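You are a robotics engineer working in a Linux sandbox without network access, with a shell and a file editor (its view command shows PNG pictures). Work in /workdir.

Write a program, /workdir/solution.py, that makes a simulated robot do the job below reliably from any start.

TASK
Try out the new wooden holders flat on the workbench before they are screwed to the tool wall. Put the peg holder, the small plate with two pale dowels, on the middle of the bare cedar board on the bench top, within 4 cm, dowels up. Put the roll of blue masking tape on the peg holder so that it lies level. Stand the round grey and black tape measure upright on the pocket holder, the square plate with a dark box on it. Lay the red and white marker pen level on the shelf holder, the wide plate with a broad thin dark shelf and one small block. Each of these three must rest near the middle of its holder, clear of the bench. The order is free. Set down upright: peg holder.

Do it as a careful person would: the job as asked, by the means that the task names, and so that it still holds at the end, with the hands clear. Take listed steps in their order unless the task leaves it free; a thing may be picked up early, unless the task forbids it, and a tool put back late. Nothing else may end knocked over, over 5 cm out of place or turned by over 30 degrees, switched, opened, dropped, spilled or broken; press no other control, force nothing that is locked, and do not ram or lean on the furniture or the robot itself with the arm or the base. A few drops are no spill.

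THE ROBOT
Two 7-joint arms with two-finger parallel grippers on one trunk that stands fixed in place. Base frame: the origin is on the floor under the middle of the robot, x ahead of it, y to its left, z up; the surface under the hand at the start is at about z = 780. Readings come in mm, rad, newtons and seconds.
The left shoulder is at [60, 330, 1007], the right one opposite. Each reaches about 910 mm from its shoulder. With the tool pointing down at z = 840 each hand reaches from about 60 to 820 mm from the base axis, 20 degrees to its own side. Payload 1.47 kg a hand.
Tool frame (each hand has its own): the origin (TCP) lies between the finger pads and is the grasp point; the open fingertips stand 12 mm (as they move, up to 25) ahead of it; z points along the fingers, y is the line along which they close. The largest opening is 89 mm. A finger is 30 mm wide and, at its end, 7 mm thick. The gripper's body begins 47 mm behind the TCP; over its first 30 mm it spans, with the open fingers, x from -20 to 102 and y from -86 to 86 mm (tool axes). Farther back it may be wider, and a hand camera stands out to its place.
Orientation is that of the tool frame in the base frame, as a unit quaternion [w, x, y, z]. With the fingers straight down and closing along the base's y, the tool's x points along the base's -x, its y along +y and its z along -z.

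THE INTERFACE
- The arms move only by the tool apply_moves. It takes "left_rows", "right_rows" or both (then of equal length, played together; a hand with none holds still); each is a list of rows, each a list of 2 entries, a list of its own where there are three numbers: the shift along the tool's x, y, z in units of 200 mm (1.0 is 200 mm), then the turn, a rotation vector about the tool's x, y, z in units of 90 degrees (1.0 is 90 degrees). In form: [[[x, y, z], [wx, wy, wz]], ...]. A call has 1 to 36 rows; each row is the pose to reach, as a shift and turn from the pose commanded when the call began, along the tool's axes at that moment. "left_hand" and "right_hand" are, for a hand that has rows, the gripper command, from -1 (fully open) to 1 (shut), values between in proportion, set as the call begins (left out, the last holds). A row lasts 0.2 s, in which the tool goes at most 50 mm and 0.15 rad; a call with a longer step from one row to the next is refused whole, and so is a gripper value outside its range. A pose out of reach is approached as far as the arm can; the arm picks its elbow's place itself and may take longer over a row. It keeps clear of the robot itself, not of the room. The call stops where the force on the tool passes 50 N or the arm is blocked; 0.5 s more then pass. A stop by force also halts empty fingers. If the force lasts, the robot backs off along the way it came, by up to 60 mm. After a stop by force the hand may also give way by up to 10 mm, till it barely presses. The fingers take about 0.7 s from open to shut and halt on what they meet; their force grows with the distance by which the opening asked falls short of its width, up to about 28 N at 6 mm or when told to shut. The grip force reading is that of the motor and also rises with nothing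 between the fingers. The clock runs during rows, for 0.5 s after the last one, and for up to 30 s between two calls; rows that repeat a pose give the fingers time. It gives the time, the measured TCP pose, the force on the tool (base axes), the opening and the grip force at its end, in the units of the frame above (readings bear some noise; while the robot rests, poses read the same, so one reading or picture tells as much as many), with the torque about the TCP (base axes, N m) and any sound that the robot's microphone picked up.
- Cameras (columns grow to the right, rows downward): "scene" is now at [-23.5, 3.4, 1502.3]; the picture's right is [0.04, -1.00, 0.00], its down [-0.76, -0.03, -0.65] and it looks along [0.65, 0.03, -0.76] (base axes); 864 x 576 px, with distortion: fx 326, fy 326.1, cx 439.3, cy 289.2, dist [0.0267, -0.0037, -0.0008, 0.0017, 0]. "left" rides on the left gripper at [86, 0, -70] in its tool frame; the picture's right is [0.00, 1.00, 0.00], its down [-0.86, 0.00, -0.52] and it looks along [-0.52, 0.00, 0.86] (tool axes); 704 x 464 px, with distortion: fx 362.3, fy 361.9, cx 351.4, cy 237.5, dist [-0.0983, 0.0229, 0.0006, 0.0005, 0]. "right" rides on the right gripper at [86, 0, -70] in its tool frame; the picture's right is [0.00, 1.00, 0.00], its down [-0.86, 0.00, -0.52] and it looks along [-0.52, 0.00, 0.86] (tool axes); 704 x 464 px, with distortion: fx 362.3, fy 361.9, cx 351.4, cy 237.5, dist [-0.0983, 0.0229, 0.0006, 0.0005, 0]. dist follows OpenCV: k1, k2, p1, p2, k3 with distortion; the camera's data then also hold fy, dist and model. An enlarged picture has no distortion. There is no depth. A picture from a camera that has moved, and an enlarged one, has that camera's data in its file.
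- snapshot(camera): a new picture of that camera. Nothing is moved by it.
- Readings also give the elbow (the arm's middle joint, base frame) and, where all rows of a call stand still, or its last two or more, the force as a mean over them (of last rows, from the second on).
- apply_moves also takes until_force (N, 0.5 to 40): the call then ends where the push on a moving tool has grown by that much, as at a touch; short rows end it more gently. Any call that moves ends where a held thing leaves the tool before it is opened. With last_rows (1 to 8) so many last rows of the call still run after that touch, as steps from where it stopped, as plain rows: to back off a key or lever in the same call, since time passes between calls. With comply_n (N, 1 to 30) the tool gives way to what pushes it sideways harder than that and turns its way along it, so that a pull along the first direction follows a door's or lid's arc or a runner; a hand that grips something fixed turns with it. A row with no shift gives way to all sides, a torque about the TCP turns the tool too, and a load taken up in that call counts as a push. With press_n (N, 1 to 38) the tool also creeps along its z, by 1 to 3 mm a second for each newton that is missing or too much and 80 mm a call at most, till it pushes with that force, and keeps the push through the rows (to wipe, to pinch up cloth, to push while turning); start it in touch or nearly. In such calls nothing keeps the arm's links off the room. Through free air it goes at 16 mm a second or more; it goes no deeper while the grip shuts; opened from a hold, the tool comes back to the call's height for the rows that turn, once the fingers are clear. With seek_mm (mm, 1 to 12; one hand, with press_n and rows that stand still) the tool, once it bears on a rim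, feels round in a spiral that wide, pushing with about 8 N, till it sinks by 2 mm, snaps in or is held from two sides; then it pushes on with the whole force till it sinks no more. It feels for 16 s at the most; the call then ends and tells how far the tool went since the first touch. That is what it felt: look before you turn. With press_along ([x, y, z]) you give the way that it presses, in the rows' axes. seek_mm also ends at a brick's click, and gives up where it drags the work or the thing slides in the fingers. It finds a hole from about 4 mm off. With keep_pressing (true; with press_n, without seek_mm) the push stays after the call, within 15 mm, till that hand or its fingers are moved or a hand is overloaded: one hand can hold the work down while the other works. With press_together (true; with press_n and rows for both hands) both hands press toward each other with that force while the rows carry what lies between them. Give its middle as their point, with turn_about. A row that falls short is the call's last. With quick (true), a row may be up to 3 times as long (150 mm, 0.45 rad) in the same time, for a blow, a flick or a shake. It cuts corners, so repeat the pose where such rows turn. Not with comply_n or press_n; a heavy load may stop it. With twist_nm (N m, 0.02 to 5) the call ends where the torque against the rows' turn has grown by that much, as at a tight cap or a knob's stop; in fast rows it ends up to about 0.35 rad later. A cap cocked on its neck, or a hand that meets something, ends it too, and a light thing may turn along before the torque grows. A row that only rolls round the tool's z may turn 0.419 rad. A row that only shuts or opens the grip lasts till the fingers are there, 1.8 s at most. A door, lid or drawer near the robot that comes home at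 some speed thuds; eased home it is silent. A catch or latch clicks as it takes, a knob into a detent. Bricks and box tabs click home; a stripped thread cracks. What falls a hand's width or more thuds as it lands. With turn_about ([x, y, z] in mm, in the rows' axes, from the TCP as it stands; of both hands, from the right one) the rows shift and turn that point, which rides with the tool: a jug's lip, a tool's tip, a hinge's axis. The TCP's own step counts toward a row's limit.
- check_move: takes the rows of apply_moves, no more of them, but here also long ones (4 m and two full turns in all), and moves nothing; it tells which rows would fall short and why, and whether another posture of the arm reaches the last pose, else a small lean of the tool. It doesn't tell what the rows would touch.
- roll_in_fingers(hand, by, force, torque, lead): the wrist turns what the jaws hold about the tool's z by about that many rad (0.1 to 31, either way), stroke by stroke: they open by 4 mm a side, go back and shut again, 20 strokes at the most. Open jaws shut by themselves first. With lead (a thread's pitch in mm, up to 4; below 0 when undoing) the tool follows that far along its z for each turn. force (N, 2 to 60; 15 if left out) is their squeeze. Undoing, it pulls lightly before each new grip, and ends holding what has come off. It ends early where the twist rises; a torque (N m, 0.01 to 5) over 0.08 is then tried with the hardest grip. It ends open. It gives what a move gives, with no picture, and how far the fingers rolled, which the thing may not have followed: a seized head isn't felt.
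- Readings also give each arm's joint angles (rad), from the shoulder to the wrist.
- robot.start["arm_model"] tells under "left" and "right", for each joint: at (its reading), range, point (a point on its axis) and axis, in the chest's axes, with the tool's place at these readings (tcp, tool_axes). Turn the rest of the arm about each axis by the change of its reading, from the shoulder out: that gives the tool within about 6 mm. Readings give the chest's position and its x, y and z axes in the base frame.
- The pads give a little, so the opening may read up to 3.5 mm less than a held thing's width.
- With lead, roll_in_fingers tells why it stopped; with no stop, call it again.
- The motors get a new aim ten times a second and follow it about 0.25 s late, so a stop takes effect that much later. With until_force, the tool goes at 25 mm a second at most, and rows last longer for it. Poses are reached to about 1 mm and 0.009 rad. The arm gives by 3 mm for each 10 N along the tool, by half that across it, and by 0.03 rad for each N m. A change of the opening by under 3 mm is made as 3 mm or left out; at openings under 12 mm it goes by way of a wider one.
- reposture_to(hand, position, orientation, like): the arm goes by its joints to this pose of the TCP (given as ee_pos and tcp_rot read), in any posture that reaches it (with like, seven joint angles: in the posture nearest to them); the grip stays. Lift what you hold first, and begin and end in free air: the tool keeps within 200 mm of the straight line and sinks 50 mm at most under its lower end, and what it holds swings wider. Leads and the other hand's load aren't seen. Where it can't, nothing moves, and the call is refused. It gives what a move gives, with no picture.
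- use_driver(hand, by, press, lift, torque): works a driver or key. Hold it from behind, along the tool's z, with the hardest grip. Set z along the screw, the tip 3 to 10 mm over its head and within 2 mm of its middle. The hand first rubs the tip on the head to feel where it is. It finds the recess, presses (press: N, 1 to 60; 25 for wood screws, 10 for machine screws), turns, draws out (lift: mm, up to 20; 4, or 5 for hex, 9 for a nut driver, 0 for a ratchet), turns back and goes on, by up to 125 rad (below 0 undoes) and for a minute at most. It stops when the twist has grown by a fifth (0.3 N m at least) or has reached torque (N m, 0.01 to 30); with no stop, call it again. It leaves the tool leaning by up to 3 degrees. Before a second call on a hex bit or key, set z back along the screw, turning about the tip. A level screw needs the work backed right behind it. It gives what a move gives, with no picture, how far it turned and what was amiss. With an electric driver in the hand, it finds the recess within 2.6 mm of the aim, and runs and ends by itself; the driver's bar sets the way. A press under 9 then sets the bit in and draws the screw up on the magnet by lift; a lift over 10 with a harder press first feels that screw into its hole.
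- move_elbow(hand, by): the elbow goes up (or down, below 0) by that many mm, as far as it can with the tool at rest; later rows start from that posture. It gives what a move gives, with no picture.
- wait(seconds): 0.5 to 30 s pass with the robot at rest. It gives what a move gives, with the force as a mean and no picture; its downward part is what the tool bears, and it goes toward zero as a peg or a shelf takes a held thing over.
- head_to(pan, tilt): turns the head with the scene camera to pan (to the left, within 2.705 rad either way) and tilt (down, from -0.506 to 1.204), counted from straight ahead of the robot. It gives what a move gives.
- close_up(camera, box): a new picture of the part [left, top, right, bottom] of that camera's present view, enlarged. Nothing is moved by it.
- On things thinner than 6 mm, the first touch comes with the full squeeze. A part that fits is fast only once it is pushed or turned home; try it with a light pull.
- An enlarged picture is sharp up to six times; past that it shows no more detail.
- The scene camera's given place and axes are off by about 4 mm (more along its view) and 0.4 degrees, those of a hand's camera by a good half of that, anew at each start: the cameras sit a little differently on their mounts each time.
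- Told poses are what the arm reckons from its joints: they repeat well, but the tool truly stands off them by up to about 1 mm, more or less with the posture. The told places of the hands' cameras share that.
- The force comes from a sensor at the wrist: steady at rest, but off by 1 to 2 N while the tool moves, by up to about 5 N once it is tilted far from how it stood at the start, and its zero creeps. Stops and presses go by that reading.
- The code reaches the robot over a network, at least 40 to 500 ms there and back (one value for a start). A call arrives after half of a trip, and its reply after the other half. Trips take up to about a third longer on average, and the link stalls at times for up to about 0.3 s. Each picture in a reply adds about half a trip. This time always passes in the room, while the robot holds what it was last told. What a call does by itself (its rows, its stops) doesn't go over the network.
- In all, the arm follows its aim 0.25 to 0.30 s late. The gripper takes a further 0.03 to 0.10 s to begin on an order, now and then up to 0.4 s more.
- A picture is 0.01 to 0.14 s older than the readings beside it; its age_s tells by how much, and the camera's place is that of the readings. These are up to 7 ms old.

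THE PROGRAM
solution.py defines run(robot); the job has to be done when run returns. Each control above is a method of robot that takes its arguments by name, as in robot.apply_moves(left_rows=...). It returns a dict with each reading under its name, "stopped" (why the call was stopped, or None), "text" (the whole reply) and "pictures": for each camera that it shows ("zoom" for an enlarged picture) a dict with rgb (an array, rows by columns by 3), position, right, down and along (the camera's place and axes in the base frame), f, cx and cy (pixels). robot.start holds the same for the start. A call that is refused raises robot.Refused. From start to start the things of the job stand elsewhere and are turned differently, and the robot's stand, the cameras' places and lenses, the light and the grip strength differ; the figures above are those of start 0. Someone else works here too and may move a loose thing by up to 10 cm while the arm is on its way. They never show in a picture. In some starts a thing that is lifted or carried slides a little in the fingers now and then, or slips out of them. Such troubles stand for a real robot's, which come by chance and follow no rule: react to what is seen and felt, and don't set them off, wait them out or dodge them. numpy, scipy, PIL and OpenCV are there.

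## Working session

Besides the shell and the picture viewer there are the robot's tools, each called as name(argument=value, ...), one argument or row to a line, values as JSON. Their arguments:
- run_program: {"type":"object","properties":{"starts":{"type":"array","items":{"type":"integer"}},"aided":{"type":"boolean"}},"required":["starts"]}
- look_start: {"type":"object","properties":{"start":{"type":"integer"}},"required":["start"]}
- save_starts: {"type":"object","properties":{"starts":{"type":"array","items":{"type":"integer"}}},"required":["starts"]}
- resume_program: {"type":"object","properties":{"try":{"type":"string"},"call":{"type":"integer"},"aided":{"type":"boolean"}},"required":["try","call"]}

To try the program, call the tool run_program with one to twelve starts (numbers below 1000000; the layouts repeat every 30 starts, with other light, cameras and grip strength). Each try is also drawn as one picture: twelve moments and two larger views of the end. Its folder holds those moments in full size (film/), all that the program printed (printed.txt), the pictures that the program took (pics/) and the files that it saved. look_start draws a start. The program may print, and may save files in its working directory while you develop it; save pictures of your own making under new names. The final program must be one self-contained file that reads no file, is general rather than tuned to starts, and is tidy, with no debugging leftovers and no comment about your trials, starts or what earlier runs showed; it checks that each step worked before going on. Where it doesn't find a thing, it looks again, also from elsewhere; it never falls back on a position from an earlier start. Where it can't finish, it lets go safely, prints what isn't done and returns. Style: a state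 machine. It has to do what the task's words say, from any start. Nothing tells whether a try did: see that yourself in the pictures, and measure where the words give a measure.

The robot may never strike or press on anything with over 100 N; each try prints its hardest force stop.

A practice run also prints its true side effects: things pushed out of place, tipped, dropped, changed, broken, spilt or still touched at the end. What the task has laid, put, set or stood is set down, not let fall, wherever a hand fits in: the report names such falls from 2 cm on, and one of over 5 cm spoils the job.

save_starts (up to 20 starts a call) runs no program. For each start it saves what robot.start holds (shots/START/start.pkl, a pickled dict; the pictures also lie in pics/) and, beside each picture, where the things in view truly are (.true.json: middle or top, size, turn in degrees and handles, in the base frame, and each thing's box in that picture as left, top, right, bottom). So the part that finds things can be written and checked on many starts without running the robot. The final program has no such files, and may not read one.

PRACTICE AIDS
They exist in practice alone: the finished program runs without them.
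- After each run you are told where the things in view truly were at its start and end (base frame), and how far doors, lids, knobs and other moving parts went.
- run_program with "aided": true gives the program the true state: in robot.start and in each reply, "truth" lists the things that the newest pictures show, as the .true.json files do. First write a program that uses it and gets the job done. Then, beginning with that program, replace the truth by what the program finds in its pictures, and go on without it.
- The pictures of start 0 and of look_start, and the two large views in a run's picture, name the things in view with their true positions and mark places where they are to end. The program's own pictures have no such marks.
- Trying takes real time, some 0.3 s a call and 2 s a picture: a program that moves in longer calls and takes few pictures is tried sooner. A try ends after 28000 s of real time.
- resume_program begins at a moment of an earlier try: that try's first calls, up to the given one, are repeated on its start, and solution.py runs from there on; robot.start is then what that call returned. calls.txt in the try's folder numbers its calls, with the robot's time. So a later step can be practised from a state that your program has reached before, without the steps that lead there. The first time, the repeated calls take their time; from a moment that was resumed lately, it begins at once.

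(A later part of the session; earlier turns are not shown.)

```bash
cd /workdir && cat src/00_doc.py src/10_geom.py src/20_shapes.py src/30_arm.py
```

```text
"""Tries out the wooden holders on the workbench.

The peg holder goes on the middle of the cedar board, the roll of masking tape on the peg holder, the tape measure
on the pocket holder and the marker pen on the shelf holder. Things are found by fitting their shapes to the
cameras' pictures. A state machine (Job) moves them one by one, and looks and feels after each step.
"""
import enum
import functools
import itertools
from dataclasses import dataclass, replace

import cv2
import numpy as np
from scipy.optimize import least_squares
from scipy.spatial import cKDTree
from scipy.spatial.transform import Rotation, Slerp

BENCH = 780.0     # height of the bench top
PLATE = 16.0      # thickness of the holders' plates and of the cedar board
HANDS = ("left", "right")


# ---------------------------------------------------------------------------
# Poses (4 x 4 matrices; mm, and degrees for turns)
# ---------------------------------------------------------------------------

def shift(x=0.0, y=0.0, z=0.0):
    pose = np.eye(4)
    pose[:3, 3] = x, y, z
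    return pose


def turn(x=0.0, y=0.0, z=0.0):
    """A turn by the rotation vector (x, y, z)."""
    pose = np.eye(4)
    pose[:3, :3] = cv2.Rodrigues(np.radians([x, y, z]))[0]
    return pose


def inverse(pose):
    return np.linalg.inv(pose)


def carry(pose, points):
    """Points of the pose's own frame, given in the outer frame."""
    return np.asarray(points, float) @ pose[:3, :3].T + pose[:3, 3]


def unit(v):
    return v / np.maximum(np.linalg.norm(v, axis=-1, keepdims=True), 1e-9)


def rotation_vector(rotation):
    return Rotation.from_matrix(rotation).as_rotvec()


def heading(pose):
    return np.degrees(np.arctan2(pose[1, 0], pose[0, 0]))


def slope(pose, axis=2):
    """Angle between one of the pose's axes and the vertical."""
    return np.degrees(np.arccos(np.clip(pose[2, axis], -1, 1)))


def distance(a, b):
    return np.linalg.norm(a[:3, 3] - b[:3, 3])


def sideways(a, b):
    """Distance between two poses, seen from above."""
    return np.linalg.norm(a[:2, 3] - b[:2, 3])


def angle_between(a, b):
    return np.degrees(np.linalg.norm(rotation_vector(a[:3, :3].T @ b[:3, :3])))


def raised(pose, z):
    return shift(z=z - pose[2, 3]) @ pose


def line(a, b, steps, spin=0.0):
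    """Poses after a up to b; spin (+-360) takes the turn about the vertical the other way round."""
    t = np.arange(1, steps + 1)[:, None] / steps
    whole = b[:3, :3] @ a[:3, :3].T
    yaw = np.arctan2(whole[1, 0] - whole[0, 1], whole[0, 0] + whole[1, 1])
    rest = rotation_vector(turn(z=-np.degrees(yaw))[:3, :3] @ whole)
    about_vertical = Rotation.from_rotvec(t * [0, 0, yaw + np.radians(spin)])
    poses = np.tile(np.eye(4), (steps, 1, 1))
    poses[:, :3, :3] = (about_vertical * Rotation.from_rotvec(t * rest)).as_matrix() @ a[:3, :3]
    poses[:, :3, 3] = a[:3, 3] + t * (b[:3, 3] - a[:3, 3])
    return poses


def evenly(poses, mm, degrees):
    """Poses along the chain of poses, after its first, in equal steps of at most so many mm and degrees."""
    poses = np.array(poses)
    ends = np.cumsum([0] + [max(distance(a, b) / mm, angle_between(a, b) / degrees, 1e-6)
                            for a, b in zip(poses, poses[1:])])
    marks = np.linspace(0, ends[-1], int(np.ceil(ends[-1])) + 1)[1:]
    steps = np.tile(np.eye(4), (len(marks), 1, 1))
    steps[:, :3, :3] = Slerp(ends, Rotation.from_matrix(poses[:, :3, :3]))(marks).as_matrix()
    steps[:, :3, 3] = np.transpose([np.interp(marks, ends, poses[:, axis, 3]) for axis in range(3)])
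    return steps


# ---------------------------------------------------------------------------
# Shapes of the things
# ---------------------------------------------------------------------------

# Mean and spread of each colour's tone: brightness, warmth and redness, relative to the bench top.
TONES = {
    "bench": ((-0.1, 0.0, 0.0), (0.35, 0.06, 0.028)),
    "cedar": ((-0.2, 0.26, 0.06), (0.25, 0.085, 0.035)),
    "plate": ((-0.35, 0.21, 0.07), (0.3, 0.08, 0.03)),
    "red plate": ((-0.68, 0.13, 0.133), (0.36, 0.095, 0.038)),
    "dark wood": ((-0.87, 0.02, 0.177), (0.36, 0.08, 0.037)),
    "pale wood": ((-0.1, 0.1, 0.0), (0.38, 0.075, 0.032)),
    "blue": ((-0.65, -0.98, 0.05), (0.5, 0.19, 0.11)),
    "black": ((-1.1, -0.33, 0.01), (0.45, 0.1, 0.045)),
    "grey": ((-0.5, -0.34, 0.025), (0.45, 0.08, 0.04)),
    "white": ((0.15, -0.21, 0.04), (0.33, 0.07, 0.045)),
    "red": ((-0.6, 0.19, 0.62), (0.5, 0.17, 0.15)),
}
COLOURS = [*TONES, None]
GOLDEN = (5 ** 0.5 - 1) / 2


class Prism:
    """A convex outline (anticlockwise) drawn out along the z axis of its frame."""

    def __init__(self, outline, z0, z1, colour, frame=np.eye(4), solid=True, rims=(0, 1), sides=True):
        self.outline = np.asarray(outline, float)
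        self.levels, self.colour, self.frame = (z0, z1), colour, frame
        self.solid, self.rims, self.sides = solid, rims, sides
        self.runs = np.roll(self.outline, -1, 0) - self.outline
        self.outward = unit(np.c_[self.runs[:, 1], -self.runs[:, 0], np.zeros(len(self.runs))])
        normals = np.vstack([self.outward, [0, 0, -1], [0, 0, 1]])
        offsets = np.r_[(self.outward[:, :2] * self.outline).sum(1), -z0, z1]
        self.normals = normals @ frame[:3, :3].T
        self.offsets = offsets + self.normals @ frame[:3, 3]
        self.corners = carry(frame, [(*xy, z) for xy in self.outline for z in self.levels])

    def border(self, step):
        """Evenly spaced points round the outline, and the side that each lies on."""
        ends = np.r_[0, np.cumsum(np.linalg.norm(self.runs, axis=1))]
        count = max(8, round(ends[-1] / step))
        along = (np.arange(count) + 0.5) * ends[-1] / count
        side = np.searchsorted(ends, along) - 1
        share = (along - ends[side]) / np.diff(ends)[side]
        return self.outline[side] + self.runs[side] * share[:, None], side

    def spaced(self, low, high, step):
        count = max(1, round((high - low) / step))
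        return low + (np.arange(count) + 0.5) * (high - low) / count

    def faces(self, step):
        """Points on the faces, with their normals."""
        border, side = self.border(step)
        rows = [(*xy, z, *self.outward[s]) for xy, s in zip(border, side) for z in self.spaced(*self.levels, step)]
        low, high = self.outline.min(0), self.outline.max(0)
        for xy in itertools.product(self.spaced(low[0], high[0], step), self.spaced(low[1], high[1], step)):
            if (((xy - self.outline) * self.outward[:, :2]).sum(1) < 0).all():
                rows += [(*xy, self.levels[0], 0, 0, -1), (*xy, self.levels[1], 0, 0, 1)]
        return self.placed(np.array(rows))

    def edges(self, step):
        """Points on the edges: place, direction, the two faces' normals; and whether the edge is sharp."""
        border, side = self.border(step)
        rows, sharp = [], []
        for rim in self.rims:
            rows += [(*xy, self.levels[rim], *unit(self.runs[s]), 0, *self.outward[s], 0, 0, 2 * rim - 1)
                     for xy, s in zip(border, side)]
        sharp += [True] * len(rows)
        for corner in range(len(self.outline) if self.sides else 0):
            before, after = self.outward[corner - 1], self.outward[corner]
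            for z in self.spaced(*self.levels, step):
                rows.append((*self.outline[corner], z, 0, 0, 1, *before, *after))
                sharp.append(before @ after < 0.5)
        return self.placed(np.array(rows).reshape(-1, 12)), np.array(sharp, bool)

    def placed(self, rows):
        vectors = rows.reshape(len(rows), rows.shape[1] // 3, 3) @ self.frame[:3, :3].T
        vectors[:, 0] += self.frame[:3, 3]
        return vectors


def block(x0, x1, y0, y1, z0, z1, colour, **options):
    return Prism([(x0, y0), (x1, y0), (x1, y1), (x0, y1)], z0, z1, colour, **options)


def arc(radius, degrees):
    return radius * np.c_[np.cos(np.radians(degrees)), np.sin(np.radians(degrees))]


def rod(radius, z0, z1, colour, frame=np.eye(4), corners=16, **options):
    return Prism(arc(radius, np.arange(corners) * 360 / corners), z0, z1, colour, frame, **options)


def screw(x, y):
    return rod(4.5, PLATE, 50, None, shift(x, y), 8, rims=(), sides=False)


class Shape:
    """A rigid thing made of prisms, sampled for the planner and for the fit to pictures."""

    def __init__(self, parts, step=5.0, bore=0.0, rounding=0.7):
        self.solids = [part for part in parts if part.solid]
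        faces = [part.faces(step) for part in self.solids]
        colours = np.repeat([COLOURS.index(part.colour) for part in self.solids], [len(each) for each in faces])
        faces = np.concatenate(faces)
        colours[np.linalg.norm(faces[:, 0, :2], axis=1) < bore] = COLOURS.index(None)
        outer = ~self.contains(faces[:, 0] + 0.5 * faces[:, 1])
        self.faces, self.face_colours = faces[outer], colours[outer]
        edges, sharp = zip(*(part.edges(step) for part in parts))
        colours = np.repeat([COLOURS.index(part.colour) for part in parts], [len(each) for each in edges])
        edges, sharp = np.concatenate(edges), np.concatenate(sharp)
        outer = ~self.contains(edges[:, 0] + 0.5 * unit(edges[:, 2] + edges[:, 3]), -0.2)
        self.edges, self.sharp, self.edge_colours = edges[outer], sharp[outer], colours[outer]
        self.points = np.vstack([self.faces[:, 0], self.edges[self.sharp, 0]])
        self.edges[self.sharp, 0] -= rounding * unit(self.edges[self.sharp, 2] + self.edges[self.sharp, 3])
        self.centre = (self.points.min(0) + self.points.max(0)) / 2
        self.radius = np.linalg.norm(self.points - self.centre, axis=1).max()

    def shown_faces(self, eye, most):
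        """Indices of face points that show from the eye, spread evenly over the picture."""
        facing = np.maximum((unit(eye - self.faces[:, 0]) * self.faces[:, 1]).sum(1) - 0.1, 0)
        facing[self.face_colours == COLOURS.index(None)] = 0
        facing /= np.sqrt(np.bincount(self.face_colours, facing) + 1)[self.face_colours]
        total = np.cumsum(facing)
        chosen = np.searchsorted(total, total[-1] * np.sort(np.arange(1, most + 1) * GOLDEN % 1))
        return chosen[~self.hides(eye, self.faces[chosen, 0] + 0.4 * self.faces[chosen, 1])]

    def shown_edges(self, eye, most):
        """Indices of edge points that show from the eye."""
        facing = ((eye - self.edges[:, :1]) * self.edges[:, 2:]).sum(2) > 0
        chosen = np.flatnonzero((facing[:, 0] != facing[:, 1]) | (facing.all(1) & self.sharp))
        chosen = chosen[::len(chosen) // most + 1]
        place, _, one, other = self.edges[chosen].transpose(1, 0, 2)
        return chosen[~self.hides(eye, place + 0.5 * unit(one + other), -0.3)]

    def outline(self, eye, most, gap):
        """Points on the outline as the eye sees it, points that lie outside it by the gap, and the colours within."""
        chosen = self.shown_edges(eye, most)
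        place, along, one, other = self.edges[chosen].transpose(1, 0, 2)
        across = unit(np.cross(along, place - eye))
        outside = place + gap * across * np.sign((across * (one + other)).sum(1, keepdims=True))
        free = ~self.hides(eye, 2 * outside - eye, gap / 2)
        return place[free], outside[free], self.edge_colours[chosen[free]]

    def bodies(self, pose):
        return [carry(pose, part.corners) for part in self.solids]

    def contains(self, points, margin=0.0):
        inside = np.zeros(len(points), bool)
        for part in self.solids:
            inside |= (points @ part.normals.T < part.offsets + margin).all(1)
        return inside

    def hides(self, eye, points, grown=0.0):
        """Whether the sight line from the eye to each point passes through the shape."""
        hidden = np.zeros(len(points), bool)
        rays = points - eye
        for part in self.solids:
            rate = rays @ part.normals.T
            with np.errstate(divide="ignore", invalid="ignore"):
                reach = (part.offsets + grown - part.normals @ eye) / rate
            enter = np.where(rate < 0, reach, 0).max(1)
            leave = np.where(rate >= 0, reach, 1).min(1)
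            hidden |= enter < np.minimum(leave, 1)
        return hidden


# Holders and the board have their origin under the plate's middle; the three loose things at their own middle.
DOWELS = [shift(x, 1, PLATE) @ turn(x=-8) for x in (-33, 33)]
DOWEL_LENGTH = 76.0
BOX_TOP = 76.0
ALONG_X, ALONG_Y = turn(y=90), turn(x=90)
SHAPES = {
    "cedar board": Shape(
        [block(-150, 150, -69, 55, 0, PLATE, "cedar"), block(-150, 150, 55, 69, 0, PLATE, "pale wood")], 8),
    "peg holder": Shape(
        [block(-85, 85, -35, 35, 0, PLATE, "plate"), screw(-68, 0), screw(68, 0)]
        + [rod(6, 0, DOWEL_LENGTH, "pale wood", dowel) for dowel in DOWELS]),
    "pocket holder": Shape(
        [block(-65, 65, -65, 65, 0, PLATE, "plate"), block(-55, 55, -59, 5, BOX_TOP - 10, BOX_TOP, "dark wood"),
         block(-55, 55, -59, -47, PLATE, BOX_TOP - 10, "dark wood", rims=(0,)),
         block(-55, -43, -47, 5, PLATE, BOX_TOP - 10, "dark wood", rims=(0,)),
         block(43, 55, -47, 5, PLATE, BOX_TOP - 10, "dark wood", rims=(0,))]),
    "shelf holder": Shape(
        [block(-55, 55, -85, 85, 0, PLATE, "red plate"), block(-50, 50, 19.5, 36.5, PLATE, 86, "dark wood"),
         block(-50, 50, 36.5, 46.5, 74, 86, "dark wood"), block(-12, 12, -67, -43, PLATE, 46, "dark wood"),
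         screw(0, -18), screw(0, 66)]),
    "masking tape": Shape(
        [Prism(np.vstack([arc(56, [a, a + 20]), arc(38.5, [a + 20, a])]), -12.3, 12.3, "blue", rims=(), sides=False)
         for a in range(0, 360, 20)]
        + [rod(56, -12.3, 12.3, "blue", corners=48, solid=False),
           rod(41, -12.3, 12.3, "blue", corners=48, solid=False, sides=False)], bore=42, rounding=0),
    "tape measure": Shape(
        [Prism(np.vstack([[(-35, -30), (-32, -33.5), (32, -33.5), (35, -30)], arc(34, range(0, 181, 15))]),
               -15.5, 15.5, "black", ALONG_Y),
         rod(28, -18, 18, "grey", ALONG_Y, 24)], 4, rounding=0.35),
    "marker pen": Shape(
        [rod(8.4, -67.5, -60, "red", ALONG_X), rod(8.5, -60, 19, "white", ALONG_X),
         rod(9, 19, 67.5, "red", ALONG_X)], 4, rounding=0),
}


HAND_CAMERA = (86, 0, -70)      # in the tool frame
FINGER_BOXES, BODY_BOXES = slice(0, 3), slice(3, None)
# Straight pieces of a wide open finger's outline as the hand's camera sees it, in the tool frame.
PAD_OUTLINE = [((-15.5, 44.5, -22), (-15.5, 44.5, 7)), ((-12, 44.5, 11), (12, 44.5, 11)),
               ((14.5, 46.5, 10.3), (14.5, 49.5, 10.3)), ((15.5, 51, 7), (15.5, 51, -8))]


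@functools.lru_cache(maxsize=None)
def gripper_boxes(gap):
    """The hand as boxes (x0, x1, y0, y1, z0, z1) in the tool frame; each has a twin at -y."""
    half = gap / 2
    tip = fingertip(gap)
    corner_y = np.interp(gap, [0, 18, 33, 89], [52, 60, 67, 87])
    corner_z = np.interp(gap, [0, 18, 33, 89], [-35, -39, -44, -62])
    link_y, link_z = (half + 18 + corner_y) / 2, (tip - 43 + corner_z) / 2
    return np.array([
        (-16, 16, half, half + 7, tip - 41, tip - 2), (-13, 13, half, half + 7, tip - 2, tip),      # pad
        (-9, 9, half + 7, half + 14, tip - 43, tip - 7),                                          # finger
        (-14, 14, min(half + 4, 20), half + 18, -50, tip - 41),                                     # inner link
        (-7, 7, half, link_y, -90, tip - 45), (-7, 7, half, corner_y, -90, (link_z + corner_z) / 2),  # outer link
        (-23, 23, 0, 51, -80, -45), (-31, 31, 0, 51, -115, -80), (-38, 38, 0, 53, -200, -115),      # body
        (-55, -30, 0, 17, -117, -78),
        (75, 110, 0, 16, -98, -62), (30, 80, 0, 5, -130, -85)])                                     # camera


def fingertip(gap):
    """How far the fingertips stand ahead of the tool's origin."""
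    return np.interp(gap, [0, 33, 60, 89], [25.5, 25, 21, 13])


def gripper_clearance(tool, gap, points):
    """Smallest distance from the hand to any of the points (30 at the most)."""
    local = carry(inverse(tool), points)
    local[:, 1] = np.abs(local[:, 1])
    boxes = gripper_boxes(gap)
    low, high = boxes[:, 0::2], boxes[:, 1::2]
    local = local[((local > low.min(0) - 30) & (local < high.max(0) + 30)).all(1)]
    outside = np.maximum(low[:, None] - local, local - high[:, None])
    apart = np.linalg.norm(np.maximum(outside, 0), axis=2) + np.minimum(outside.max(2), 0)
    return apart.min(initial=30.0)


def gripper_lowest(tool, gap, parts=slice(None)):
    """Height of the lowest corner of the hand, or of some of its boxes."""
    boxes = gripper_boxes(gap)[parts]
    up = tool[2, :3] * [1, -np.sign(tool[2, 1]), 1]
    return tool[2, 3] + np.minimum(boxes[:, 0::2] * up, boxes[:, 1::2] * up).sum(1).min()


def finger_bodies(tool, gap):
    """Corner points of those boxes of the hand that its camera can see."""
    return [carry(tool, list(itertools.product(box[0:2], side * box[2:4], box[4:6])))
            for box in gripper_boxes(gap)[:7] for side in (-1, 1)]


@functools.lru_cache(maxsize=None)
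def gripper_points(gap):
    """Points on the hand's forward faces, in the tool frame."""
    return np.array([(x, side * y, z1) for x0, x1, y0, y1, _, z1 in gripper_boxes(gap)
                     for x in np.linspace(x0, x1, 3) for y in np.linspace(y0, y1, 3) for side in (-1, 1)])


# ---------------------------------------------------------------------------
# Arm kinematics (q is a batch of postures)
# ---------------------------------------------------------------------------

class Arm:
    LIMIT_MARGIN = 0.15
    PARKED = np.array([[-0.75, -0.75, 0.0, 2.3, 0.0, 1.55, 0.0]])

    def __init__(self, model, chest):
        self.at = np.array(model["at"])
        self.low, self.high = np.array(model["range"]).T
        self.points = np.array(model["point"]) + chest
        self.axes = unit(np.array(model["axis"]))
        self.crosses = [np.cross(np.eye(3), axis) for axis in self.axes]
        self.tool = shift(*(np.array(model["tcp"]) + chest))
        self.tool[:3, :3] = Rotation.from_matrix(np.array(model["tool_axes"]).T).as_matrix()
        self.shoulder, elbow, wrist = self.points[[0, 3, 4]]
        self.length = np.linalg.norm(elbow - self.shoulder) + np.linalg.norm(wrist - elbow)
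        wrist = carry(inverse(self.tool), wrist)
        self.wrist_back, self.wrist_aside = -wrist[2], np.hypot(*wrist[:2])

    def forward(self, q):
        """The tool's poses, and a point on each joint's axis with that axis."""
        rotation, offset = np.tile(np.eye(3), (len(q), 1, 1)), np.zeros((len(q), 3))
        points, axes = [], []
        for joint, cross in enumerate(self.crosses):
            points.append(rotation @ self.points[joint] + offset)
            axes.append(rotation @ self.axes[joint])
            by = (q[:, joint] - self.at[joint])[:, None, None]
            rotation = rotation @ (np.eye(3) + np.sin(by) * cross + (1 - np.cos(by)) * (cross @ cross))
            offset = points[-1] - rotation @ self.points[joint]
        moved = np.tile(np.eye(4), (len(q), 1, 1))
        moved[:, :3, :3], moved[:, :3, 3] = rotation, offset
        return moved @ self.tool, np.stack(points, 1), np.stack(axes, 1)

    def pose(self, posture):
        return self.forward(posture[None])[0][0]

    def step(self, q, goals, drift=None):
        """The smallest joint step toward the goals, and how far (mm) the tool is from them."""
        tool, points, axes = self.forward(q)
        error = np.c_[(goals[:, :3, 3] - tool[:, :3, 3]) / 300,
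                      rotation_vector(goals[:, :3, :3] @ tool[:, :3, :3].transpose(0, 2, 1))]
        columns = np.concatenate([np.cross(axes, tool[:, None, :3, 3] - points) / 300, axes], 2)
        jacobian = columns.transpose(0, 2, 1)
        drift = np.zeros_like(q) if drift is None else drift
        wanted = error[..., None] - jacobian @ drift[..., None]
        change = (columns @ np.linalg.solve(jacobian @ columns + 5e-4 * np.eye(6), wanted))[..., 0] + drift
        change /= np.maximum(1, np.abs(change).max(1, keepdims=True) / 0.4)
        return q + change, 300 * np.linalg.norm(error, axis=1)

    def natural(self, goals):
        """Elbow-up postures for the goals, with the last joint's angle left unwrapped."""
        out = goals[:, :3, 3] - self.wrist_back * goals[:, :3, 2] - self.shoulder
        q = np.tile([0.0, 0.2, 0.0, 1.6, 0.0, 1.3, 0.0], (len(goals), 1))
        q[:, 0] = np.arctan2(out[:, 1], out[:, 0]) * self.axes[0, 2]
        tool, _, axes = self.forward(q)
        q[:, 6] = (rotation_vector(goals[:, :3, :3] @ tool[:, :3, :3].transpose(0, 2, 1)) * axes[:, 6]).sum(1)
        for remaining in range(30, 0, -1):
            q, _ = self.step(q, goals, -0.3 * q * [0, 0, remaining > 6, 0, 0, 0, 0])
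        q[:, 6] = (q[:, 6] + np.pi) % (2 * np.pi) - np.pi
        return q

    def follow(self, q, paths):
        """Postures along paths of poses as the robot takes them, and whether each path can be followed."""
        postures, good = [], np.ones(len(q), bool)
        for goals in paths.transpose(1, 0, 2, 3):
            before = q
            for _ in range(3):
                q, miss = self.step(q, goals)
            good &= (miss < 3) & (np.abs(q - before).max(1) < 0.9)
            good &= ((q > self.low + self.LIMIT_MARGIN) & (q < self.high - self.LIMIT_MARGIN)).all(1)
            postures.append(q)
        return np.stack(postures, 1), good

    def spare_reach(self, pose):
        """By how much the arm could stretch further at this pose."""
        back = self.shoulder - pose[:3, 3] + self.wrist_back * pose[:3, 2]
        along = back @ pose[:3, 2]
        return self.length - np.hypot(along, np.sqrt(back @ back - along ** 2) - self.wrist_aside)

    def links(self, posture):
        """Points along the middle of the arm, from the elbow to the flange."""
        tool, points, _ = self.forward(posture[None])
        chain = [points[0, 3], points[0, 4], carry(tool[0], [0, 0, -self.wrist_back]), points[0, 6]]
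        return np.vstack([np.linspace(a, b, count) for a, b, count in zip(chain, chain[1:], (10, 3, 3))])
```

```bash
cd /workdir && cat src/40_plan.py src/50_view.py
```

```text
# ---------------------------------------------------------------------------
# Planning: where to take a thing, where to set it down, and the way between
# ---------------------------------------------------------------------------

HOLDER_OF = {"marker pen": "shelf holder", "tape measure": "pocket holder",
             "peg holder": "cedar board", "masking tape": "peg holder"}
FINGERS_DOWN = turn(x=180)
HOVER = 110.0          # how far back the hand stands to look at its work
TRANSIT = 965.0        # lowest point of an empty hand that changes its posture
HEADROOM = 45.0        # under a carried thing, which may slide down in the fingers
RING_ENTRY = 42.0      # the roll comes down this far from the peg holder's middle, round a dowel and its screw
RING_REST = 32.0       # and is then slid in to here, where its bore meets that screw
# A load that has slid this far in the fingers is set down and taken anew.
MOST_SLIDE = {"marker pen": 7, "tape measure": 22, "peg holder": 20, "masking tape": 8}
# How high over its holder's origin each thing rests, and how far from the middle it may.
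SEATS = {"marker pen": (PLATE + 9, 34), "tape measure": (BOX_TOP + 33.5, 30),
         "peg holder": (PLATE, 30), "masking tape": (PLATE + 12.3, 42)}


class Bench:
    """What is known of the things on the bench."""

    def __init__(self, poses=(), clutter=np.zeros((0, 3))):
        self.poses, self.clutter = dict(poses), clutter

    def others(self, name):
        return {other: pose for other, pose in self.poses.items() if other != name}

    def obstacles(self, without):
        return np.vstack([self.clutter] + [carry(pose, SHAPES[name].points)
                                           for name, pose in self.others(without).items()])

    def on_holder(self, name):
        """The thing's pose in the frame of its holder; far off if one of them hasn't been found."""
        if name in self.poses and HOLDER_OF[name] in self.poses:
            return inverse(self.poses[HOLDER_OF[name]]) @ self.poses[name]
        return shift(z=1000)

    def seated(self, name):
        """Whether the thing rests on its holder as the task asks."""
        pose, (height, reach) = self.on_holder(name), SEATS[name]
        tilt = {"marker pen": abs(90 - slope(pose, 0)), "masking tape": 90 - abs(90 - slope(pose))}
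        return abs(pose[2, 3] - height) < 6 and np.hypot(*pose[:2, 3]) < reach and tilt.get(name, slope(pose)) < 6

    def update(self, name, pose):
        """Takes a thing's new pose; what is seated on it goes along."""
        for rider, holder in HOLDER_OF.items():
            if holder == name and self.seated(rider):
                self.update(rider, pose @ self.on_holder(rider))
        self.poses[name] = pose


class HeightMap:
    """Height of the highest obstacle near each place on the bench."""
    CELL, CORNER, SIZE = 5.0, np.array([0.0, -900.0]), np.array([240, 360])

    def __init__(self, points, spread):
        grid = np.full(self.SIZE, BENCH, np.float32)
        np.maximum.at(grid, self.cells(points), points[:, 2])
        width = 2 * round(spread / self.CELL) + 1
        self.grid = cv2.dilate(grid, cv2.getStructuringElement(cv2.MORPH_ELLIPSE, (width, width)))

    def cells(self, points):
        return tuple(np.clip((points[:, :2] - self.CORNER) / self.CELL, 0, self.SIZE - 1).astype(int).T)

    def at(self, points):
        return self.grid[self.cells(points)]


@dataclass
class Grasp:
    tool: np.ndarray        # the tool's pose, in the thing's frame
    width: float            # of the thing between the pads
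    opening: float          # of the fingers on the way in
    cost: float = 0.0
    skew: float = 0.0       # the closing fingers turn the thing by this much

    def held(self):
        """The thing's pose in the tool frame once the fingers are shut."""
        pivot = shift(*carry(self.tool, [0, 0, 20]))
        return inverse(self.tool) @ pivot @ turn(z=self.skew) @ inverse(pivot)

    def slide(self, held):
        """How far the thing, now at this pose in the tool frame, has slid toward the fingertips."""
        return carry(held @ inverse(self.held()), [0, 0, 18])[2] - 18


@dataclass
class Plan:
    hand: str
    grasp: Grasp
    pick: np.ndarray            # the tool's pose where the carrying begins
    place: np.ndarray           # the tool's pose at the set-down
    goal: np.ndarray            # the thing's pose there
    spin: float
    cost: float
    way: np.ndarray = None      # the tool's poses from above the pick to above the place
    posture: np.ndarray = None  # of the arm, high over the pick


def marker_grasp(spot, lean, roll, skew, camera):
    """Across the barrel, the pads beginning at the spot and reaching almost down to what it lies on."""
    tool = turn(x=roll) @ turn(y=lean) @ turn(z=camera) @ FINGERS_DOWN
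    for opening in (28, 34, 44, 54, 64, 74) if roll else (34, 44, 54, 64, 74):
        under = max(-gripper_lowest(tool, gap, FINGER_BOXES) for gap in (18, opening))
        sunk = shift(*(tool[:3, 2] * (under - 7.6) / tool[2, 2])) @ tool
        x, _, z = min(carry(sunk, [[-16, 0, 25], [16, 0, 25]]), key=lambda corner: corner[0])
        first = x - z * np.tan(np.radians(lean)) if z < 0 else x + z / np.tan(np.radians(max(lean, 1)))
        pose = shift(spot + 8) @ turn(z=skew) @ shift(-8 - first) @ sunk
        if min(gripper_clearance(pose @ shift(z=-back), opening, SHAPES["marker pen"].points)
               for back in (0, 8, 16)) > 4.5:
            return Grasp(pose, 18, opening, (roll / 9) ** 2 + abs(skew) / 7, skew)
    return None


@functools.lru_cache(maxsize=None)
def marker_grasps(at_end):
    """At its end the fingers stay outside the shelf holder's narrow slot; other grasps serve to fetch it nearer."""
    if at_end:
        choices = (42,), (8, 16, 25, 35), (0, -8, 8), (0,)
    else:
        choices = (-14, 15, 36), (0, 15, 30, 42, 52), (0, -8, 8, -15, 15), (0, -15, 15, -28, 28, -42, 42)
    grasps = []
    for spot, lean, roll, skew, camera in itertools.product(*choices, (0, 180)):
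        grasp = None if skew and lean < 30 else marker_grasp(spot, lean, roll, skew, camera)
        if grasp:
            cost = grasp.cost + (0 if at_end else (spot + 14) / 40)
            grasps += [replace(grasp, tool=turn(z=end) @ grasp.tool, cost=cost) for end in (0, 180)]
    return grasps


def tape_measure_grasps():
    """Across its two discs; or end to end and aslant, to stand it up from lying."""
    grasps = [Grasp(turn(y=lean) @ turn(z=camera) @ shift(z=8) @ FINGERS_DOWN, 35, 64, abs(lean) / 30)
              for lean in (0, -15, 15, -30, 30, -50, 50, -70, 70) for camera in (0, 180)]
    grasps += [Grasp(shift(z=-10) @ turn(x=lean) @ turn(z=camera) @ shift(z=back) @ FINGERS_DOWN, 70, 89, 3 + back / 9)
               for lean in (-45, 45, -35, 35) for camera in (-90, 90) for back in (8, 14)]
    return grasps


def peg_holder_grasps():
    """By the upper half of one dowel; or lower down and aslant, to stand it up from lying."""
    ways = [(14, swing, lean, abs(swing) / 25) for swing in (0, -30, 30, -60, 60, 90) for lean in (-8, 8, -30, 30)]
    ways += [(down, 0, lean, 3) for down in (14, 28, 40) for lean in (-54, -42, 42, 54)]
    return [Grasp(dowel @ shift(z=DOWEL_LENGTH - down) @ turn(z=side + swing) @ turn(y=lean) @ FINGERS_DOWN, 12, 36, cost)
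            for dowel in DOWELS for side in (-90, 90) for down, swing, lean, cost in ways]


def masking_tape_grasps():
    """By its wall, leaning along it so that the knuckles pass beside the dowel."""
    return [Grasp(turn(z=way) @ shift(0, 47, up) @ turn(y=side * lean) @ turn(z=camera) @ shift(z=25) @ FINGERS_DOWN,
                  18, 40)
            for way in range(0, 360, 30) for lean, up in ((18, -2), (26, -2), (42, 1)) for side in (-1, 1)
            for camera in (0, 180)]


def grasps_for(name, to_holder):
    if name == "marker pen":
        return marker_grasps(to_holder)
    return {"tape measure": tape_measure_grasps, "peg holder": peg_holder_grasps,
            "masking tape": masking_tape_grasps}[name]()


def holder_goals(name, held, holder):
    """Poses in which the thing may end on its holder, each with a cost."""
    if name == "marker pen":
        end = np.sign(inverse(held)[0, 3])
        goals = [(shift(0, 2.5) @ turn(z=way) @ shift(end * out), (out / 14) ** 2)
                 for way in (0, 180) for out in (6, 11, 16, 21, 26)]
    elif name == "tape measure":
        goals = [(shift(0, -14 - abs(swing) / 9) @ turn(z=way + swing), abs(swing) / 15)
                 for way in (0, 180) for swing in (0, -20, 20, -50, 50, 90)]
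    elif name == "peg holder":
        goals = [(turn(z=way + swing), (swing / 30) ** 2) for way in (0, 180) for swing in (0, -20, 20, -50, 50, 90)]
    else:
        goals = [(shift(side * RING_ENTRY, 1) @ turn(z=way), 0) for side in (-1, 1) for way in range(0, 360, 15)]
    return [(holder @ shift(z=SEATS[name][0]) @ pose, cost) for pose, cost in goals]


def hover(pose):
    return pose @ shift(z=-HOVER)


class Planner:
    """Plans the moving of one thing, with all the others as obstacles."""
    MOST_LEAN = 60.0
    LEAST_CLEARANCE = 2.5
    BATCH, BATCHES = 40, 8

    def __init__(self, arms, bench, name):
        self.arms, self.bench, self.name = arms, bench, name
        self.obstacles = bench.obstacles(name)
        self.tree = cKDTree(self.obstacles)
        self.heights = HeightMap(self.obstacles, 25)
        self.known_costs = {}

    def pose_cost(self, hand, tool, gap, thing):
        """Cost of a tool pose at the thing's pose, from its lean, reach and room; infinite if it can't be."""
        spare = self.arms[hand].spare_reach(tool)
        lean = 180 - slope(tool)
        if spare < 6 or lean > self.MOST_LEAN:
            return np.inf
        key = (np.round(tool * [50, 50, 50, 1]).astype(int).tobytes(), gap)
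        if key not in self.known_costs:
            self.known_costs[key] = self.room_cost(tool, gap, carry(thing, SHAPES[self.name].points)[:, 2].min())
        return self.known_costs[key] + (lean / 35) ** 2 + (max(0, 50 - spare) / 25) ** 2

    def room_cost(self, tool, gap, floor):
        if gripper_lowest(tool, gap) < floor - 0.5:
            return np.inf
        near = self.obstacles[self.tree.query_ball_point(carry(tool, [0, 0, -60]), 220)]
        near = near[near[:, 2] > floor + 1.5]
        room = gripper_clearance(tool, gap, near)
        if room >= self.LEAST_CLEARANCE:
            passing = [tool @ shift(z=-back) for back in (20, 45, 80)] + [shift(z=up) @ tool for up in (20, 45)]
            room = min(room, *(gripper_clearance(pose, gap, near) for pose in passing))
        room = min(room, gripper_lowest(tool, gap, BODY_BOXES) - floor - 5)
        return np.inf if room < self.LEAST_CLEARANCE else (max(0, 18 - room) / 7) ** 2

    def free_goals(self, spots):
        return [(shift(*spot) @ turn(z=way) @ self.resting(), cost)
                for spot, cost in spots for way in range(0, 360, 30)]

    def resting(self):
        return shift(z=-SHAPES[self.name].points[:, 2].min())

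    def free_spots(self):
        """Bare places, on the bench or the board, within easy reach of the hand nearest to the thing's holder."""
        holder = self.bench.poses[HOLDER_OF[self.name]][:3, 3]
        shoulder = min((arm.shoulder for arm in self.arms.values()), key=lambda at: np.linalg.norm(at - holder))
        front = min(pose[0, 3] for pose in self.bench.poses.values())
        spots = [(x, y, BENCH) for x in np.arange(front + 40, 760, 25) for y in range(-250, 400, 25)]
        spots += [tuple(carry(self.bench.poses["cedar board"], [x, 0, PLATE])) for x in (0, -50, 50)]
        spots = np.array(spots)
        around = HeightMap(self.obstacles, SHAPES[self.name].radius + 15)
        reach = np.linalg.norm(spots[:, :2] - shoulder[:2], axis=1)
        costs = (np.maximum(0, reach - 540) / 60) ** 2 + np.abs(spots[:, 1] - shoulder[1] / 4) / 150
        costs[around.at(spots) > spots[:, 2] + 4] = np.inf
        chosen = []
        for index in np.argsort(costs):
            if costs[index] < 9 and all(np.linalg.norm(spots[index] - spot) > 70 for spot, _ in chosen):
                chosen.append((spots[index], costs[index]))
        return chosen[:3]

    def set_downs(self, hand, start, grasp, held, spots):
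        """Plans that carry the held thing from the start pose to its holder, or to one of the spots if given."""
        holder = self.bench.poses[HOLDER_OF[self.name]]
        goals = holder_goals(self.name, held, holder) if spots is None else self.free_goals(spots)
        in_thing = inverse(held)
        plans = []
        for goal, cost in goals:
            place = goal @ in_thing
            cost += self.pose_cost(hand, place, grasp.width + 9, goal)
            if np.isfinite(cost):
                whole = place[:3, :3] @ start[:3, :3].T
                yaw = np.degrees(np.arctan2(whole[1, 0] - whole[0, 1], whole[0, 0] + whole[1, 1]))
                cost += sideways(start, place) / 1000
                plans += [Plan(hand, grasp, start, place, goal, spin, cost + abs(yaw + spin) / 120)
                          for spin in (0.0, -360 * np.sign(yaw)) if abs(yaw + spin) < 290]
        return plans

    def transfer(self, spots=None, avoid=()):
        """The best way to pick the thing up and set it down, or None. Picks near those to avoid cost more."""
        thing = self.bench.poses[self.name]
        picks = []
        for hand, grasp in itertools.product(HANDS, grasps_for(self.name, spots is None)):
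            pick = thing @ grasp.tool
            cost = grasp.cost + self.pose_cost(hand, pick, grasp.opening, thing)
            cost += sum(4 for other in avoid if distance(other, pick) < 25 and angle_between(other, pick) < 25)
            if np.isfinite(cost):
                picks.append((cost, hand, pick, grasp))
        plans = []
        for hand in HANDS:
            for cost, _, pick, grasp in sorted((p for p in picks if p[1] == hand), key=lambda p: p[0])[:40]:
                plans += [replace(plan, cost=plan.cost + cost)
                          for plan in self.set_downs(hand, pick, grasp, grasp.held(), spots)]
        return self.first_feasible(plans)

    def onward(self, hand, tool, posture, grasp, held, spots=None):
        """The best way to set down what the hand holds, from where the hand is, or None."""
        return self.first_feasible(self.set_downs(hand, tool, grasp, held, spots), posture, held)

    def viewpoints(self, scene_eye):
        """Hands and postures for a close look at the thing: at its broad side, and across the scene camera's view."""
        pose = self.bench.poses[self.name]
        middle, broad_side = carry(pose, SHAPES[self.name].centre), pose[:3, int(self.name != "tape measure")]
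        choices = []
        for hand, way, back in itertools.product(HANDS, range(0, 360, 30), (50, 130, 210)):
            tool = shift(*middle[:2], max(TRANSIT + 20, middle[2] + 150)) @ turn(z=way) @ shift(back) @ FINGERS_DOWN
< truncated lines 292-332 >
...lan.place, hover(plan.place), 3)]) for plan in plans]
        postures, followed = arm.follow(starts, np.array(ways))
        return [plan for plan, ok, start, way in zip(plans, good & followed, starts, postures)
                if ok and all(self.links_clear(arm, q) for q in (start, *way[2::5], way[-4]))]

    def links_clear(self, arm, q):
        links = arm.links(q)
        return (links[0, 2] > arm.shoulder[2] - 90 and abs(links[0, 1]) < 600 and links[:, 2].min() > BENCH + 75
                and self.tree.query(links)[0].min() > 65)

    def carrying_way(self, plan, held):
        """Poses from above the pick to above the place, each as low as lets hand and load pass well over all near."""
        load = np.vstack([carry(held, SHAPES[self.name].points[::7]), gripper_points(plan.grasp.width)])
        way = np.vstack([[raised(plan.pick, 0)], line(raised(plan.pick, 0), raised(plan.place, 0), 20, plan.spin)])
        swept = load @ way[:, :3, :3].transpose(0, 2, 1) + way[:, None, :3, 3]
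        under = self.heights.at(swept.reshape(-1, 3)).reshape(len(way), -1)
        needed = (under - swept[..., 2]).max(1) + HEADROOM
        needed[0] = max(needed[0], plan.pick[2, 3])
        along = np.r_[0, np.cumsum(np.linalg.norm(np.diff(swept, axis=0), axis=2).max(1))]
        way[:, 2, 3] = (needed - np.maximum(np.abs(along[:, None] - along) - along[1], 0) / 2).max(1)
        return way


def transit_pose(arm, pose):
    """A pose above the given one, high over everything and well within reach."""
    pose = shift(z=max(0, TRANSIT - gripper_lowest(pose, 89))) @ pose
    inward = unit((arm.shoulder - pose[:3, 3]) * [1, 1, 0])
    for _ in range(30):
        if arm.spare_reach(pose) < 60:
            pose = shift(*(10 * inward)) @ pose
    return pose


# ---------------------------------------------------------------------------
# Pictures
# ---------------------------------------------------------------------------

# Brightness, warmth and redness from the logarithms of red, green and blue.
TONE_AXES = np.array([[1 / 3, 1 / 3, 1 / 3], [0.657, 0.257, -0.743], [0.807, -1.393, 0.607]], np.float32)
BENCH_TINT = np.array([0.5, 0.28, 0.0])     # roughly: red, green and blue over blue, as logarithms


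class View:
    """One picture, without its distortion and in colours relative to the bench top's."""
    MARGIN = 24

    def __init__(self, picture, known, own=(), mount=np.eye(4)):
        """known: poses of the things found so far; own: corner points of convex bodies that ride with the camera;
        mount: the camera's true pose in the frame of its told one."""
        told = shift(*picture["position"])
        told[:3, :3] = Rotation.from_matrix([picture["right"], picture["down"], picture["along"]]).as_matrix().T
        self.camera = told @ mount
        self.eye, self.axes = self.camera[:3, 3], self.camera[:3, :3].T
        self.focal = np.array([picture["f"], picture.get("fy", picture["f"])])
        middle = np.array([picture["cx"], picture["cy"]])
        rgb = np.asarray(picture["rgb"], np.float32)
        self.middle, self.size = middle + self.MARGIN, np.array(rgb.shape[1::-1]) + 2 * self.MARGIN
        lens, ideal = (np.vstack([np.c_[np.diag(self.focal), at], [0, 0, 1]]) for at in (middle, self.middle))
        columns, rows = cv2.initUndistortRectifyMap(
            lens, np.array(picture.get("dist", [0.0] * 5)), None, ideal, tuple(self.size.tolist()), cv2.CV_32FC1)
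        self.open = (np.minimum(columns, rows) > 1) & (columns < rgb.shape[1] - 2) & (rows < rgb.shape[0] - 2)
        self.open &= ~self.covered(own, 5)
        self.open[[0, -1]] = self.open[:, [0, -1]] = False
        rgb = cv2.remap(rgb, columns, rows, cv2.INTER_LINEAR, borderMode=cv2.BORDER_REPLICATE)
        logs = np.log(cv2.GaussianBlur(rgb, (0, 0), 0.8) + 10)
        self.tones = logs @ TONE_AXES.T - self.bench_tone(logs, known)
        distances = [(((self.tones - np.float32(mean)) / np.float32(spread)) ** 2).sum(2)
                     for mean, spread in TONES.values()]
        self.likeness = np.dstack([1 / (1 + (each / 4.5) ** 3) for each in distances] + [np.zeros_like(distances[0])])
        self.bare = self.shows("bench", 0.2) | self.shows("pale wood", 0.2)

    def shows(self, colour, least):
        return self.likeness[..., COLOURS.index(colour)] > least

    def project(self, points):
        local = (points - self.eye) @ self.axes.T
        return local[..., :2] / np.maximum(local[..., 2:], 5) * self.focal + self.middle

    def cast(self, pixels, z):
        """Where the pixels' sight lines come down to the height z."""
        rays = np.c_[(pixels - self.middle) / self.focal, np.ones(len(pixels))] @ self.axes
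        return self.eye + rays * (z - self.eye[2]) / np.minimum(rays[:, 2:], -0.02)

    def read(self, image, pixels):
        """The image's values at the nearest pixels; beyond its frame, those of the border."""
        column, row = np.moveaxis(np.clip(np.rint(pixels), 0, self.size - 1).astype(int), -1, 0)
        return image[row, column]

    def covered(self, bodies, margin, filled=True):
        """Where the convex bodies, or their outlines alone, lie in the picture."""
        mask = np.zeros(self.size[::-1], np.uint8)
        for corners in bodies:
            hull = cv2.convexHull(np.rint(self.project(corners)).astype(np.int32))
            cv2.drawContours(mask, [hull], 0, 1, cv2.FILLED if filled else 1)
        return cv2.dilate(mask, np.ones((2 * margin + 1,) * 2, np.uint8)) > 0

    def bench_tone(self, logs, known):
        """The tone of the bare bench top; where it is overexposed, its blue tells the most."""
        pixels = np.mgrid[3:self.size[0]:6, 3:self.size[1]:6].reshape(2, -1).T
        x, y, _ = self.cast(pixels, BENCH).T
        things = self.covered(bodies_of(known), 4)
        logs = self.read(logs, pixels)
        bare = self.read(self.open & ~things, pixels) & (x > 240) & (x < 980) & (np.abs(y) < 700)
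        clipped = logs > np.log(258)
        logs = np.where(clipped[:, :1], np.maximum(logs, logs[:, 2:] + 0.7 * BENCH_TINT), logs)
        woody = (np.abs(np.diff(logs - BENCH_TINT)) < 0.2).all(1) & (logs.mean(1) > 3.8) & ~clipped[:, 2]
        for chosen in (bare & woody, woody, bare | True):
            if chosen.sum() > 100:
                return np.median(logs[chosen] @ TONE_AXES.T, 0)

    def colour_scores(self, shape, pose, offsets):
        """For the pose shifted by each offset: how well the colours within and round its outline agree."""
        eye = carry(inverse(pose), self.eye)
        faces = shape.shown_faces(eye, 150)
        scores = np.zeros(len(offsets))
        for points, colours, weight, neutral in ((shape.faces[faces, 0], shape.face_colours[faces], 1.0, 0.35),
                                                 (*shape.outline(eye, 130, 7)[1:], -0.6, 0.2)):
            pixels = self.project(carry(pose, points) + offsets[:, None])
            column, row = np.moveaxis(np.clip(np.rint(pixels), 0, self.size - 1).astype(int), -1, 0)
            votes = (self.likeness[row, column, colours] - neutral) * self.open[row, column]
            scores += weight * votes.sum(1) / max(len(points), 1)
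        return scores

    def unhidden(self, points, others):
        shown = self.read(self.open, self.project(points))
        for name, pose in others.items():
            shape, back = SHAPES[name], inverse(pose)
            eye, local = carry(back, self.eye), carry(back, points)
            passing = np.linalg.norm(np.cross(unit(local - eye), shape.centre - eye), axis=1) < shape.radius
            if passing.any():
                shown[passing] &= ~shape.hides(eye, local[passing] + 3 * unit(eye - local[passing]))
        return shown

    def edge_lines(self, shape, pose, others, reach):
        """Lines across the shape's visible edges: their points, their directions in the picture, how much each
        step along them looks like such an edge, and the share of the edges that is in view."""
        chosen = shape.shown_edges(carry(inverse(pose), self.eye), 400)
        points = carry(pose, shape.edges[chosen, 0])
        along = self.project(points + shape.edges[chosen, 1] @ pose[:3, :3].T) - self.project(points)
        shown = self.unhidden(points, others)
        points, along, colours = points[shown], unit(along[shown]), shape.edge_colours[chosen[shown]]
        across = along[:, ::-1] * [1, -1]
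        if not len(points):
            return points, across, np.zeros((0, 2 * reach + 1)), 0.0
        pixels = self.project(points)[:, None] + np.arange(-reach - 4, reach + 5)[:, None] * across[:, None]
        tones = sum(cv2.remap(self.tones, np.float32(pixels + side * along[:, None]), None, cv2.INTER_LINEAR)
                    for side in (-2, 0, 2)) / 3
        step = np.linalg.norm((tones[:, 5:-3] - tones[:, 3:-5]) * [0.9, 1.7, 2.2], axis=2)
        peak = cv2.dilate(step, np.ones((1, 7)))
        like = np.take_along_axis(self.read(self.likeness, pixels), colours[:, None, None], 2)[..., 0]
        like = np.maximum.reduce([like[:, :-8], like[:, 2:-6], like[:, 6:-2], like[:, 8:]])
        strength = peak / (peak + 0.07) * (step / (peak + 1e-6)) ** 4 * (0.2 + 0.8 * like)
        return points, across, strength * self.read(self.open, pixels)[:, 4:-4], shown.mean()

    def fit(self, name, pose, others, freedom, axes=np.eye(3)):
        return self.judge(name, aligned([self], name, pose, others, freedom, axes), others)

    def judge(self, name, pose, others):
        shape = SHAPES[name]
        _, _, strength, in_view = self.edge_lines(shape, pose, others, 3)
        faces = shape.shown_faces(carry(inverse(pose), self.eye), 300)
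        points = carry(pose, shape.faces[faces, 0])
        shown = self.unhidden(points, others)
        if len(strength) < 12 or shown.sum() < 12:
            return Sighting(pose)
        colours = shape.face_colours[faces][shown]
        like = self.read(self.likeness, self.project(points[shown]))[np.arange(len(colours)), colours]
        shares = np.bincount(colours, like)[colours] / np.bincount(colours)[colours]
        return Sighting(pose, np.exp(np.log(shares + 0.02).mean()), strength[:, 2:5].max(1).mean(), in_view)

    def standing_out(self, name, pose, others, lookalikes):
        """Share of the thing's visible outline that borders on bench or a known thing and is no lookalike's."""
        on, outside, _ = SHAPES[name].outline(carry(inverse(pose), self.eye), 200, 8)
        on, outside = carry(pose, on), carry(pose, outside)
        borrowed = self.read(self.covered(bodies_of(lookalikes), 3, False), self.project(on))
        framed = self.read(self.bare | self.covered(bodies_of(others), 2), self.project(outside))
        shown = self.unhidden(on, others)
        return (shown & framed & ~borrowed).sum() / max(shown.sum(), 1)


def bodies_of(poses):
    return [body for name, pose in poses.items() for body in SHAPES[name].bodies(pose)]


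def aligned(views, name, pose, others, freedom, axes=np.eye(3)):
    """The pose, moved till its edges lie on those in the pictures. freedom: how far it may be expected to shift
    along and turn about the axes."""
    shape = SHAPES[name]
    frame = shift(*carry(pose, shape.centre))
    frame[:3, :3] = axes
    own = inverse(frame) @ pose
    scale = np.mean([view.focal[0] / distance(frame, view.camera) for view in views])
    change = np.zeros(6)

    def moved(by):
        return frame @ shift(*by[:3]) @ turn(*by[3:]) @ own

    for reach in (round(4 + 7 * scale), round(3 + 3 * scale), 4):
        pose = moved(change)
        nudges = [moved(change + nudge) @ inverse(pose) for nudge in 0.2 * np.eye(6)]
        strengths, rates = [], []
        for view in views:
            points, across, strength, _ = view.edge_lines(shape, pose, others, reach)
            steps = view.project(np.array([carry(nudge, points) for nudge in nudges])) - view.project(points)
            strengths.append(strength)
            rates.append((steps * across).sum(2).T / 0.2)
        if sum(map(len, strengths)) < 12:
            break
        change += settle_edges(np.vstack(strengths), np.vstack(rates), change, np.maximum(freedom, 1e-3))
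    return moved(change)


def settle_edges(strength, rates, so_far, freedom):
    """The change of pose that brings the lines' middles onto strong edges, looking ever more narrowly."""
    reach = strength.shape[1] // 2
    places = np.arange(-reach, reach + 1)
    change = np.zeros(6)
    for width in np.repeat(np.geomspace(reach / 2, 1.2, 5), 3):
        pull = strength ** 2 * np.exp(-0.5 * ((places - (rates @ change)[:, None]) / width) ** 2)
        mass = pull.sum(1) + 1e-6
        weights = mass / (mass + 0.3) * (40 / len(mass)) / width ** 2
        change = np.linalg.solve(rates.T * weights @ rates + np.diag(freedom ** -2),
                                 rates.T @ (weights * (pull @ places) / mass) - so_far / freedom ** 2)
    return change


@dataclass
class Sighting:
    pose: np.ndarray
    colour: float = 0.0     # share of the thing's visible faces that has its colours
    edges: float = 0.0      # how well the picture's edges bear out its outline
    in_view: float = 0.0    # share of its outline that nothing hides
    trust: float = 1.0      # less for a thing that turns up far off and doesn't stand out there

    @property
    def score(self):
        return self.trust * self.colour * self.edges * min(1.0, self.in_view / 0.5) ** 0.5


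def hand_camera_mount(view, tool):
    """How a hand's camera sits on its mount, from where the pads of the wide open fingers show in its picture."""
    one = [np.linspace(*ends, 14) for ends in PAD_OUTLINE]
    lines = carry(tool, one + [each[::-1] * [1, -1, 1] for each in one])
    ends = view.project(lines[:, [0, -1]])
    outward = np.repeat(unit(ends[:, 1] - ends[:, 0])[:, ::-1] * [1, -1], 14, 0)
    brightness, offset = np.exp(view.tones[..., 0]), np.zeros(3)
    for step, count, width in ((1.0, 8, 2.5), (0.25, 5, 1.5)):
        offsets = offset + step * np.array(list(itertools.product(range(-count, count + 1), repeat=3)))
        pixels = view.project(lines.reshape(-1, 3) + offsets[:, None])
        inner, outer = (cv2.remap(brightness, np.float32(pixels + side * width * outward), None, cv2.INTER_LINEAR)
                        for side in (-1, 1))
        contrast = (np.clip(outer - inner, 0, 1) / (outer + 0.2)).mean(1)
        offset = offsets[contrast.argmax()]
    return shift(*(view.axes @ -offset)) if contrast.max() > 0.15 else np.eye(4)


def scene_camera_mount(view, seen, true):
    """How the scene camera sits on its mount, from points as it placed them and as the hands' cameras did."""
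    def mount(change):
        return shift(*(5 * change[:3])) @ turn(*(0.4 * change[3:]))

    def misfit(change):
        moved = carry(view.camera @ inverse(view.camera @ mount(change)), true)
        return np.r_[(view.project(moved) - view.project(seen)).ravel(), change]

    return mount(least_squares(misfit, np.zeros(6), loss="soft_l1").x)
```

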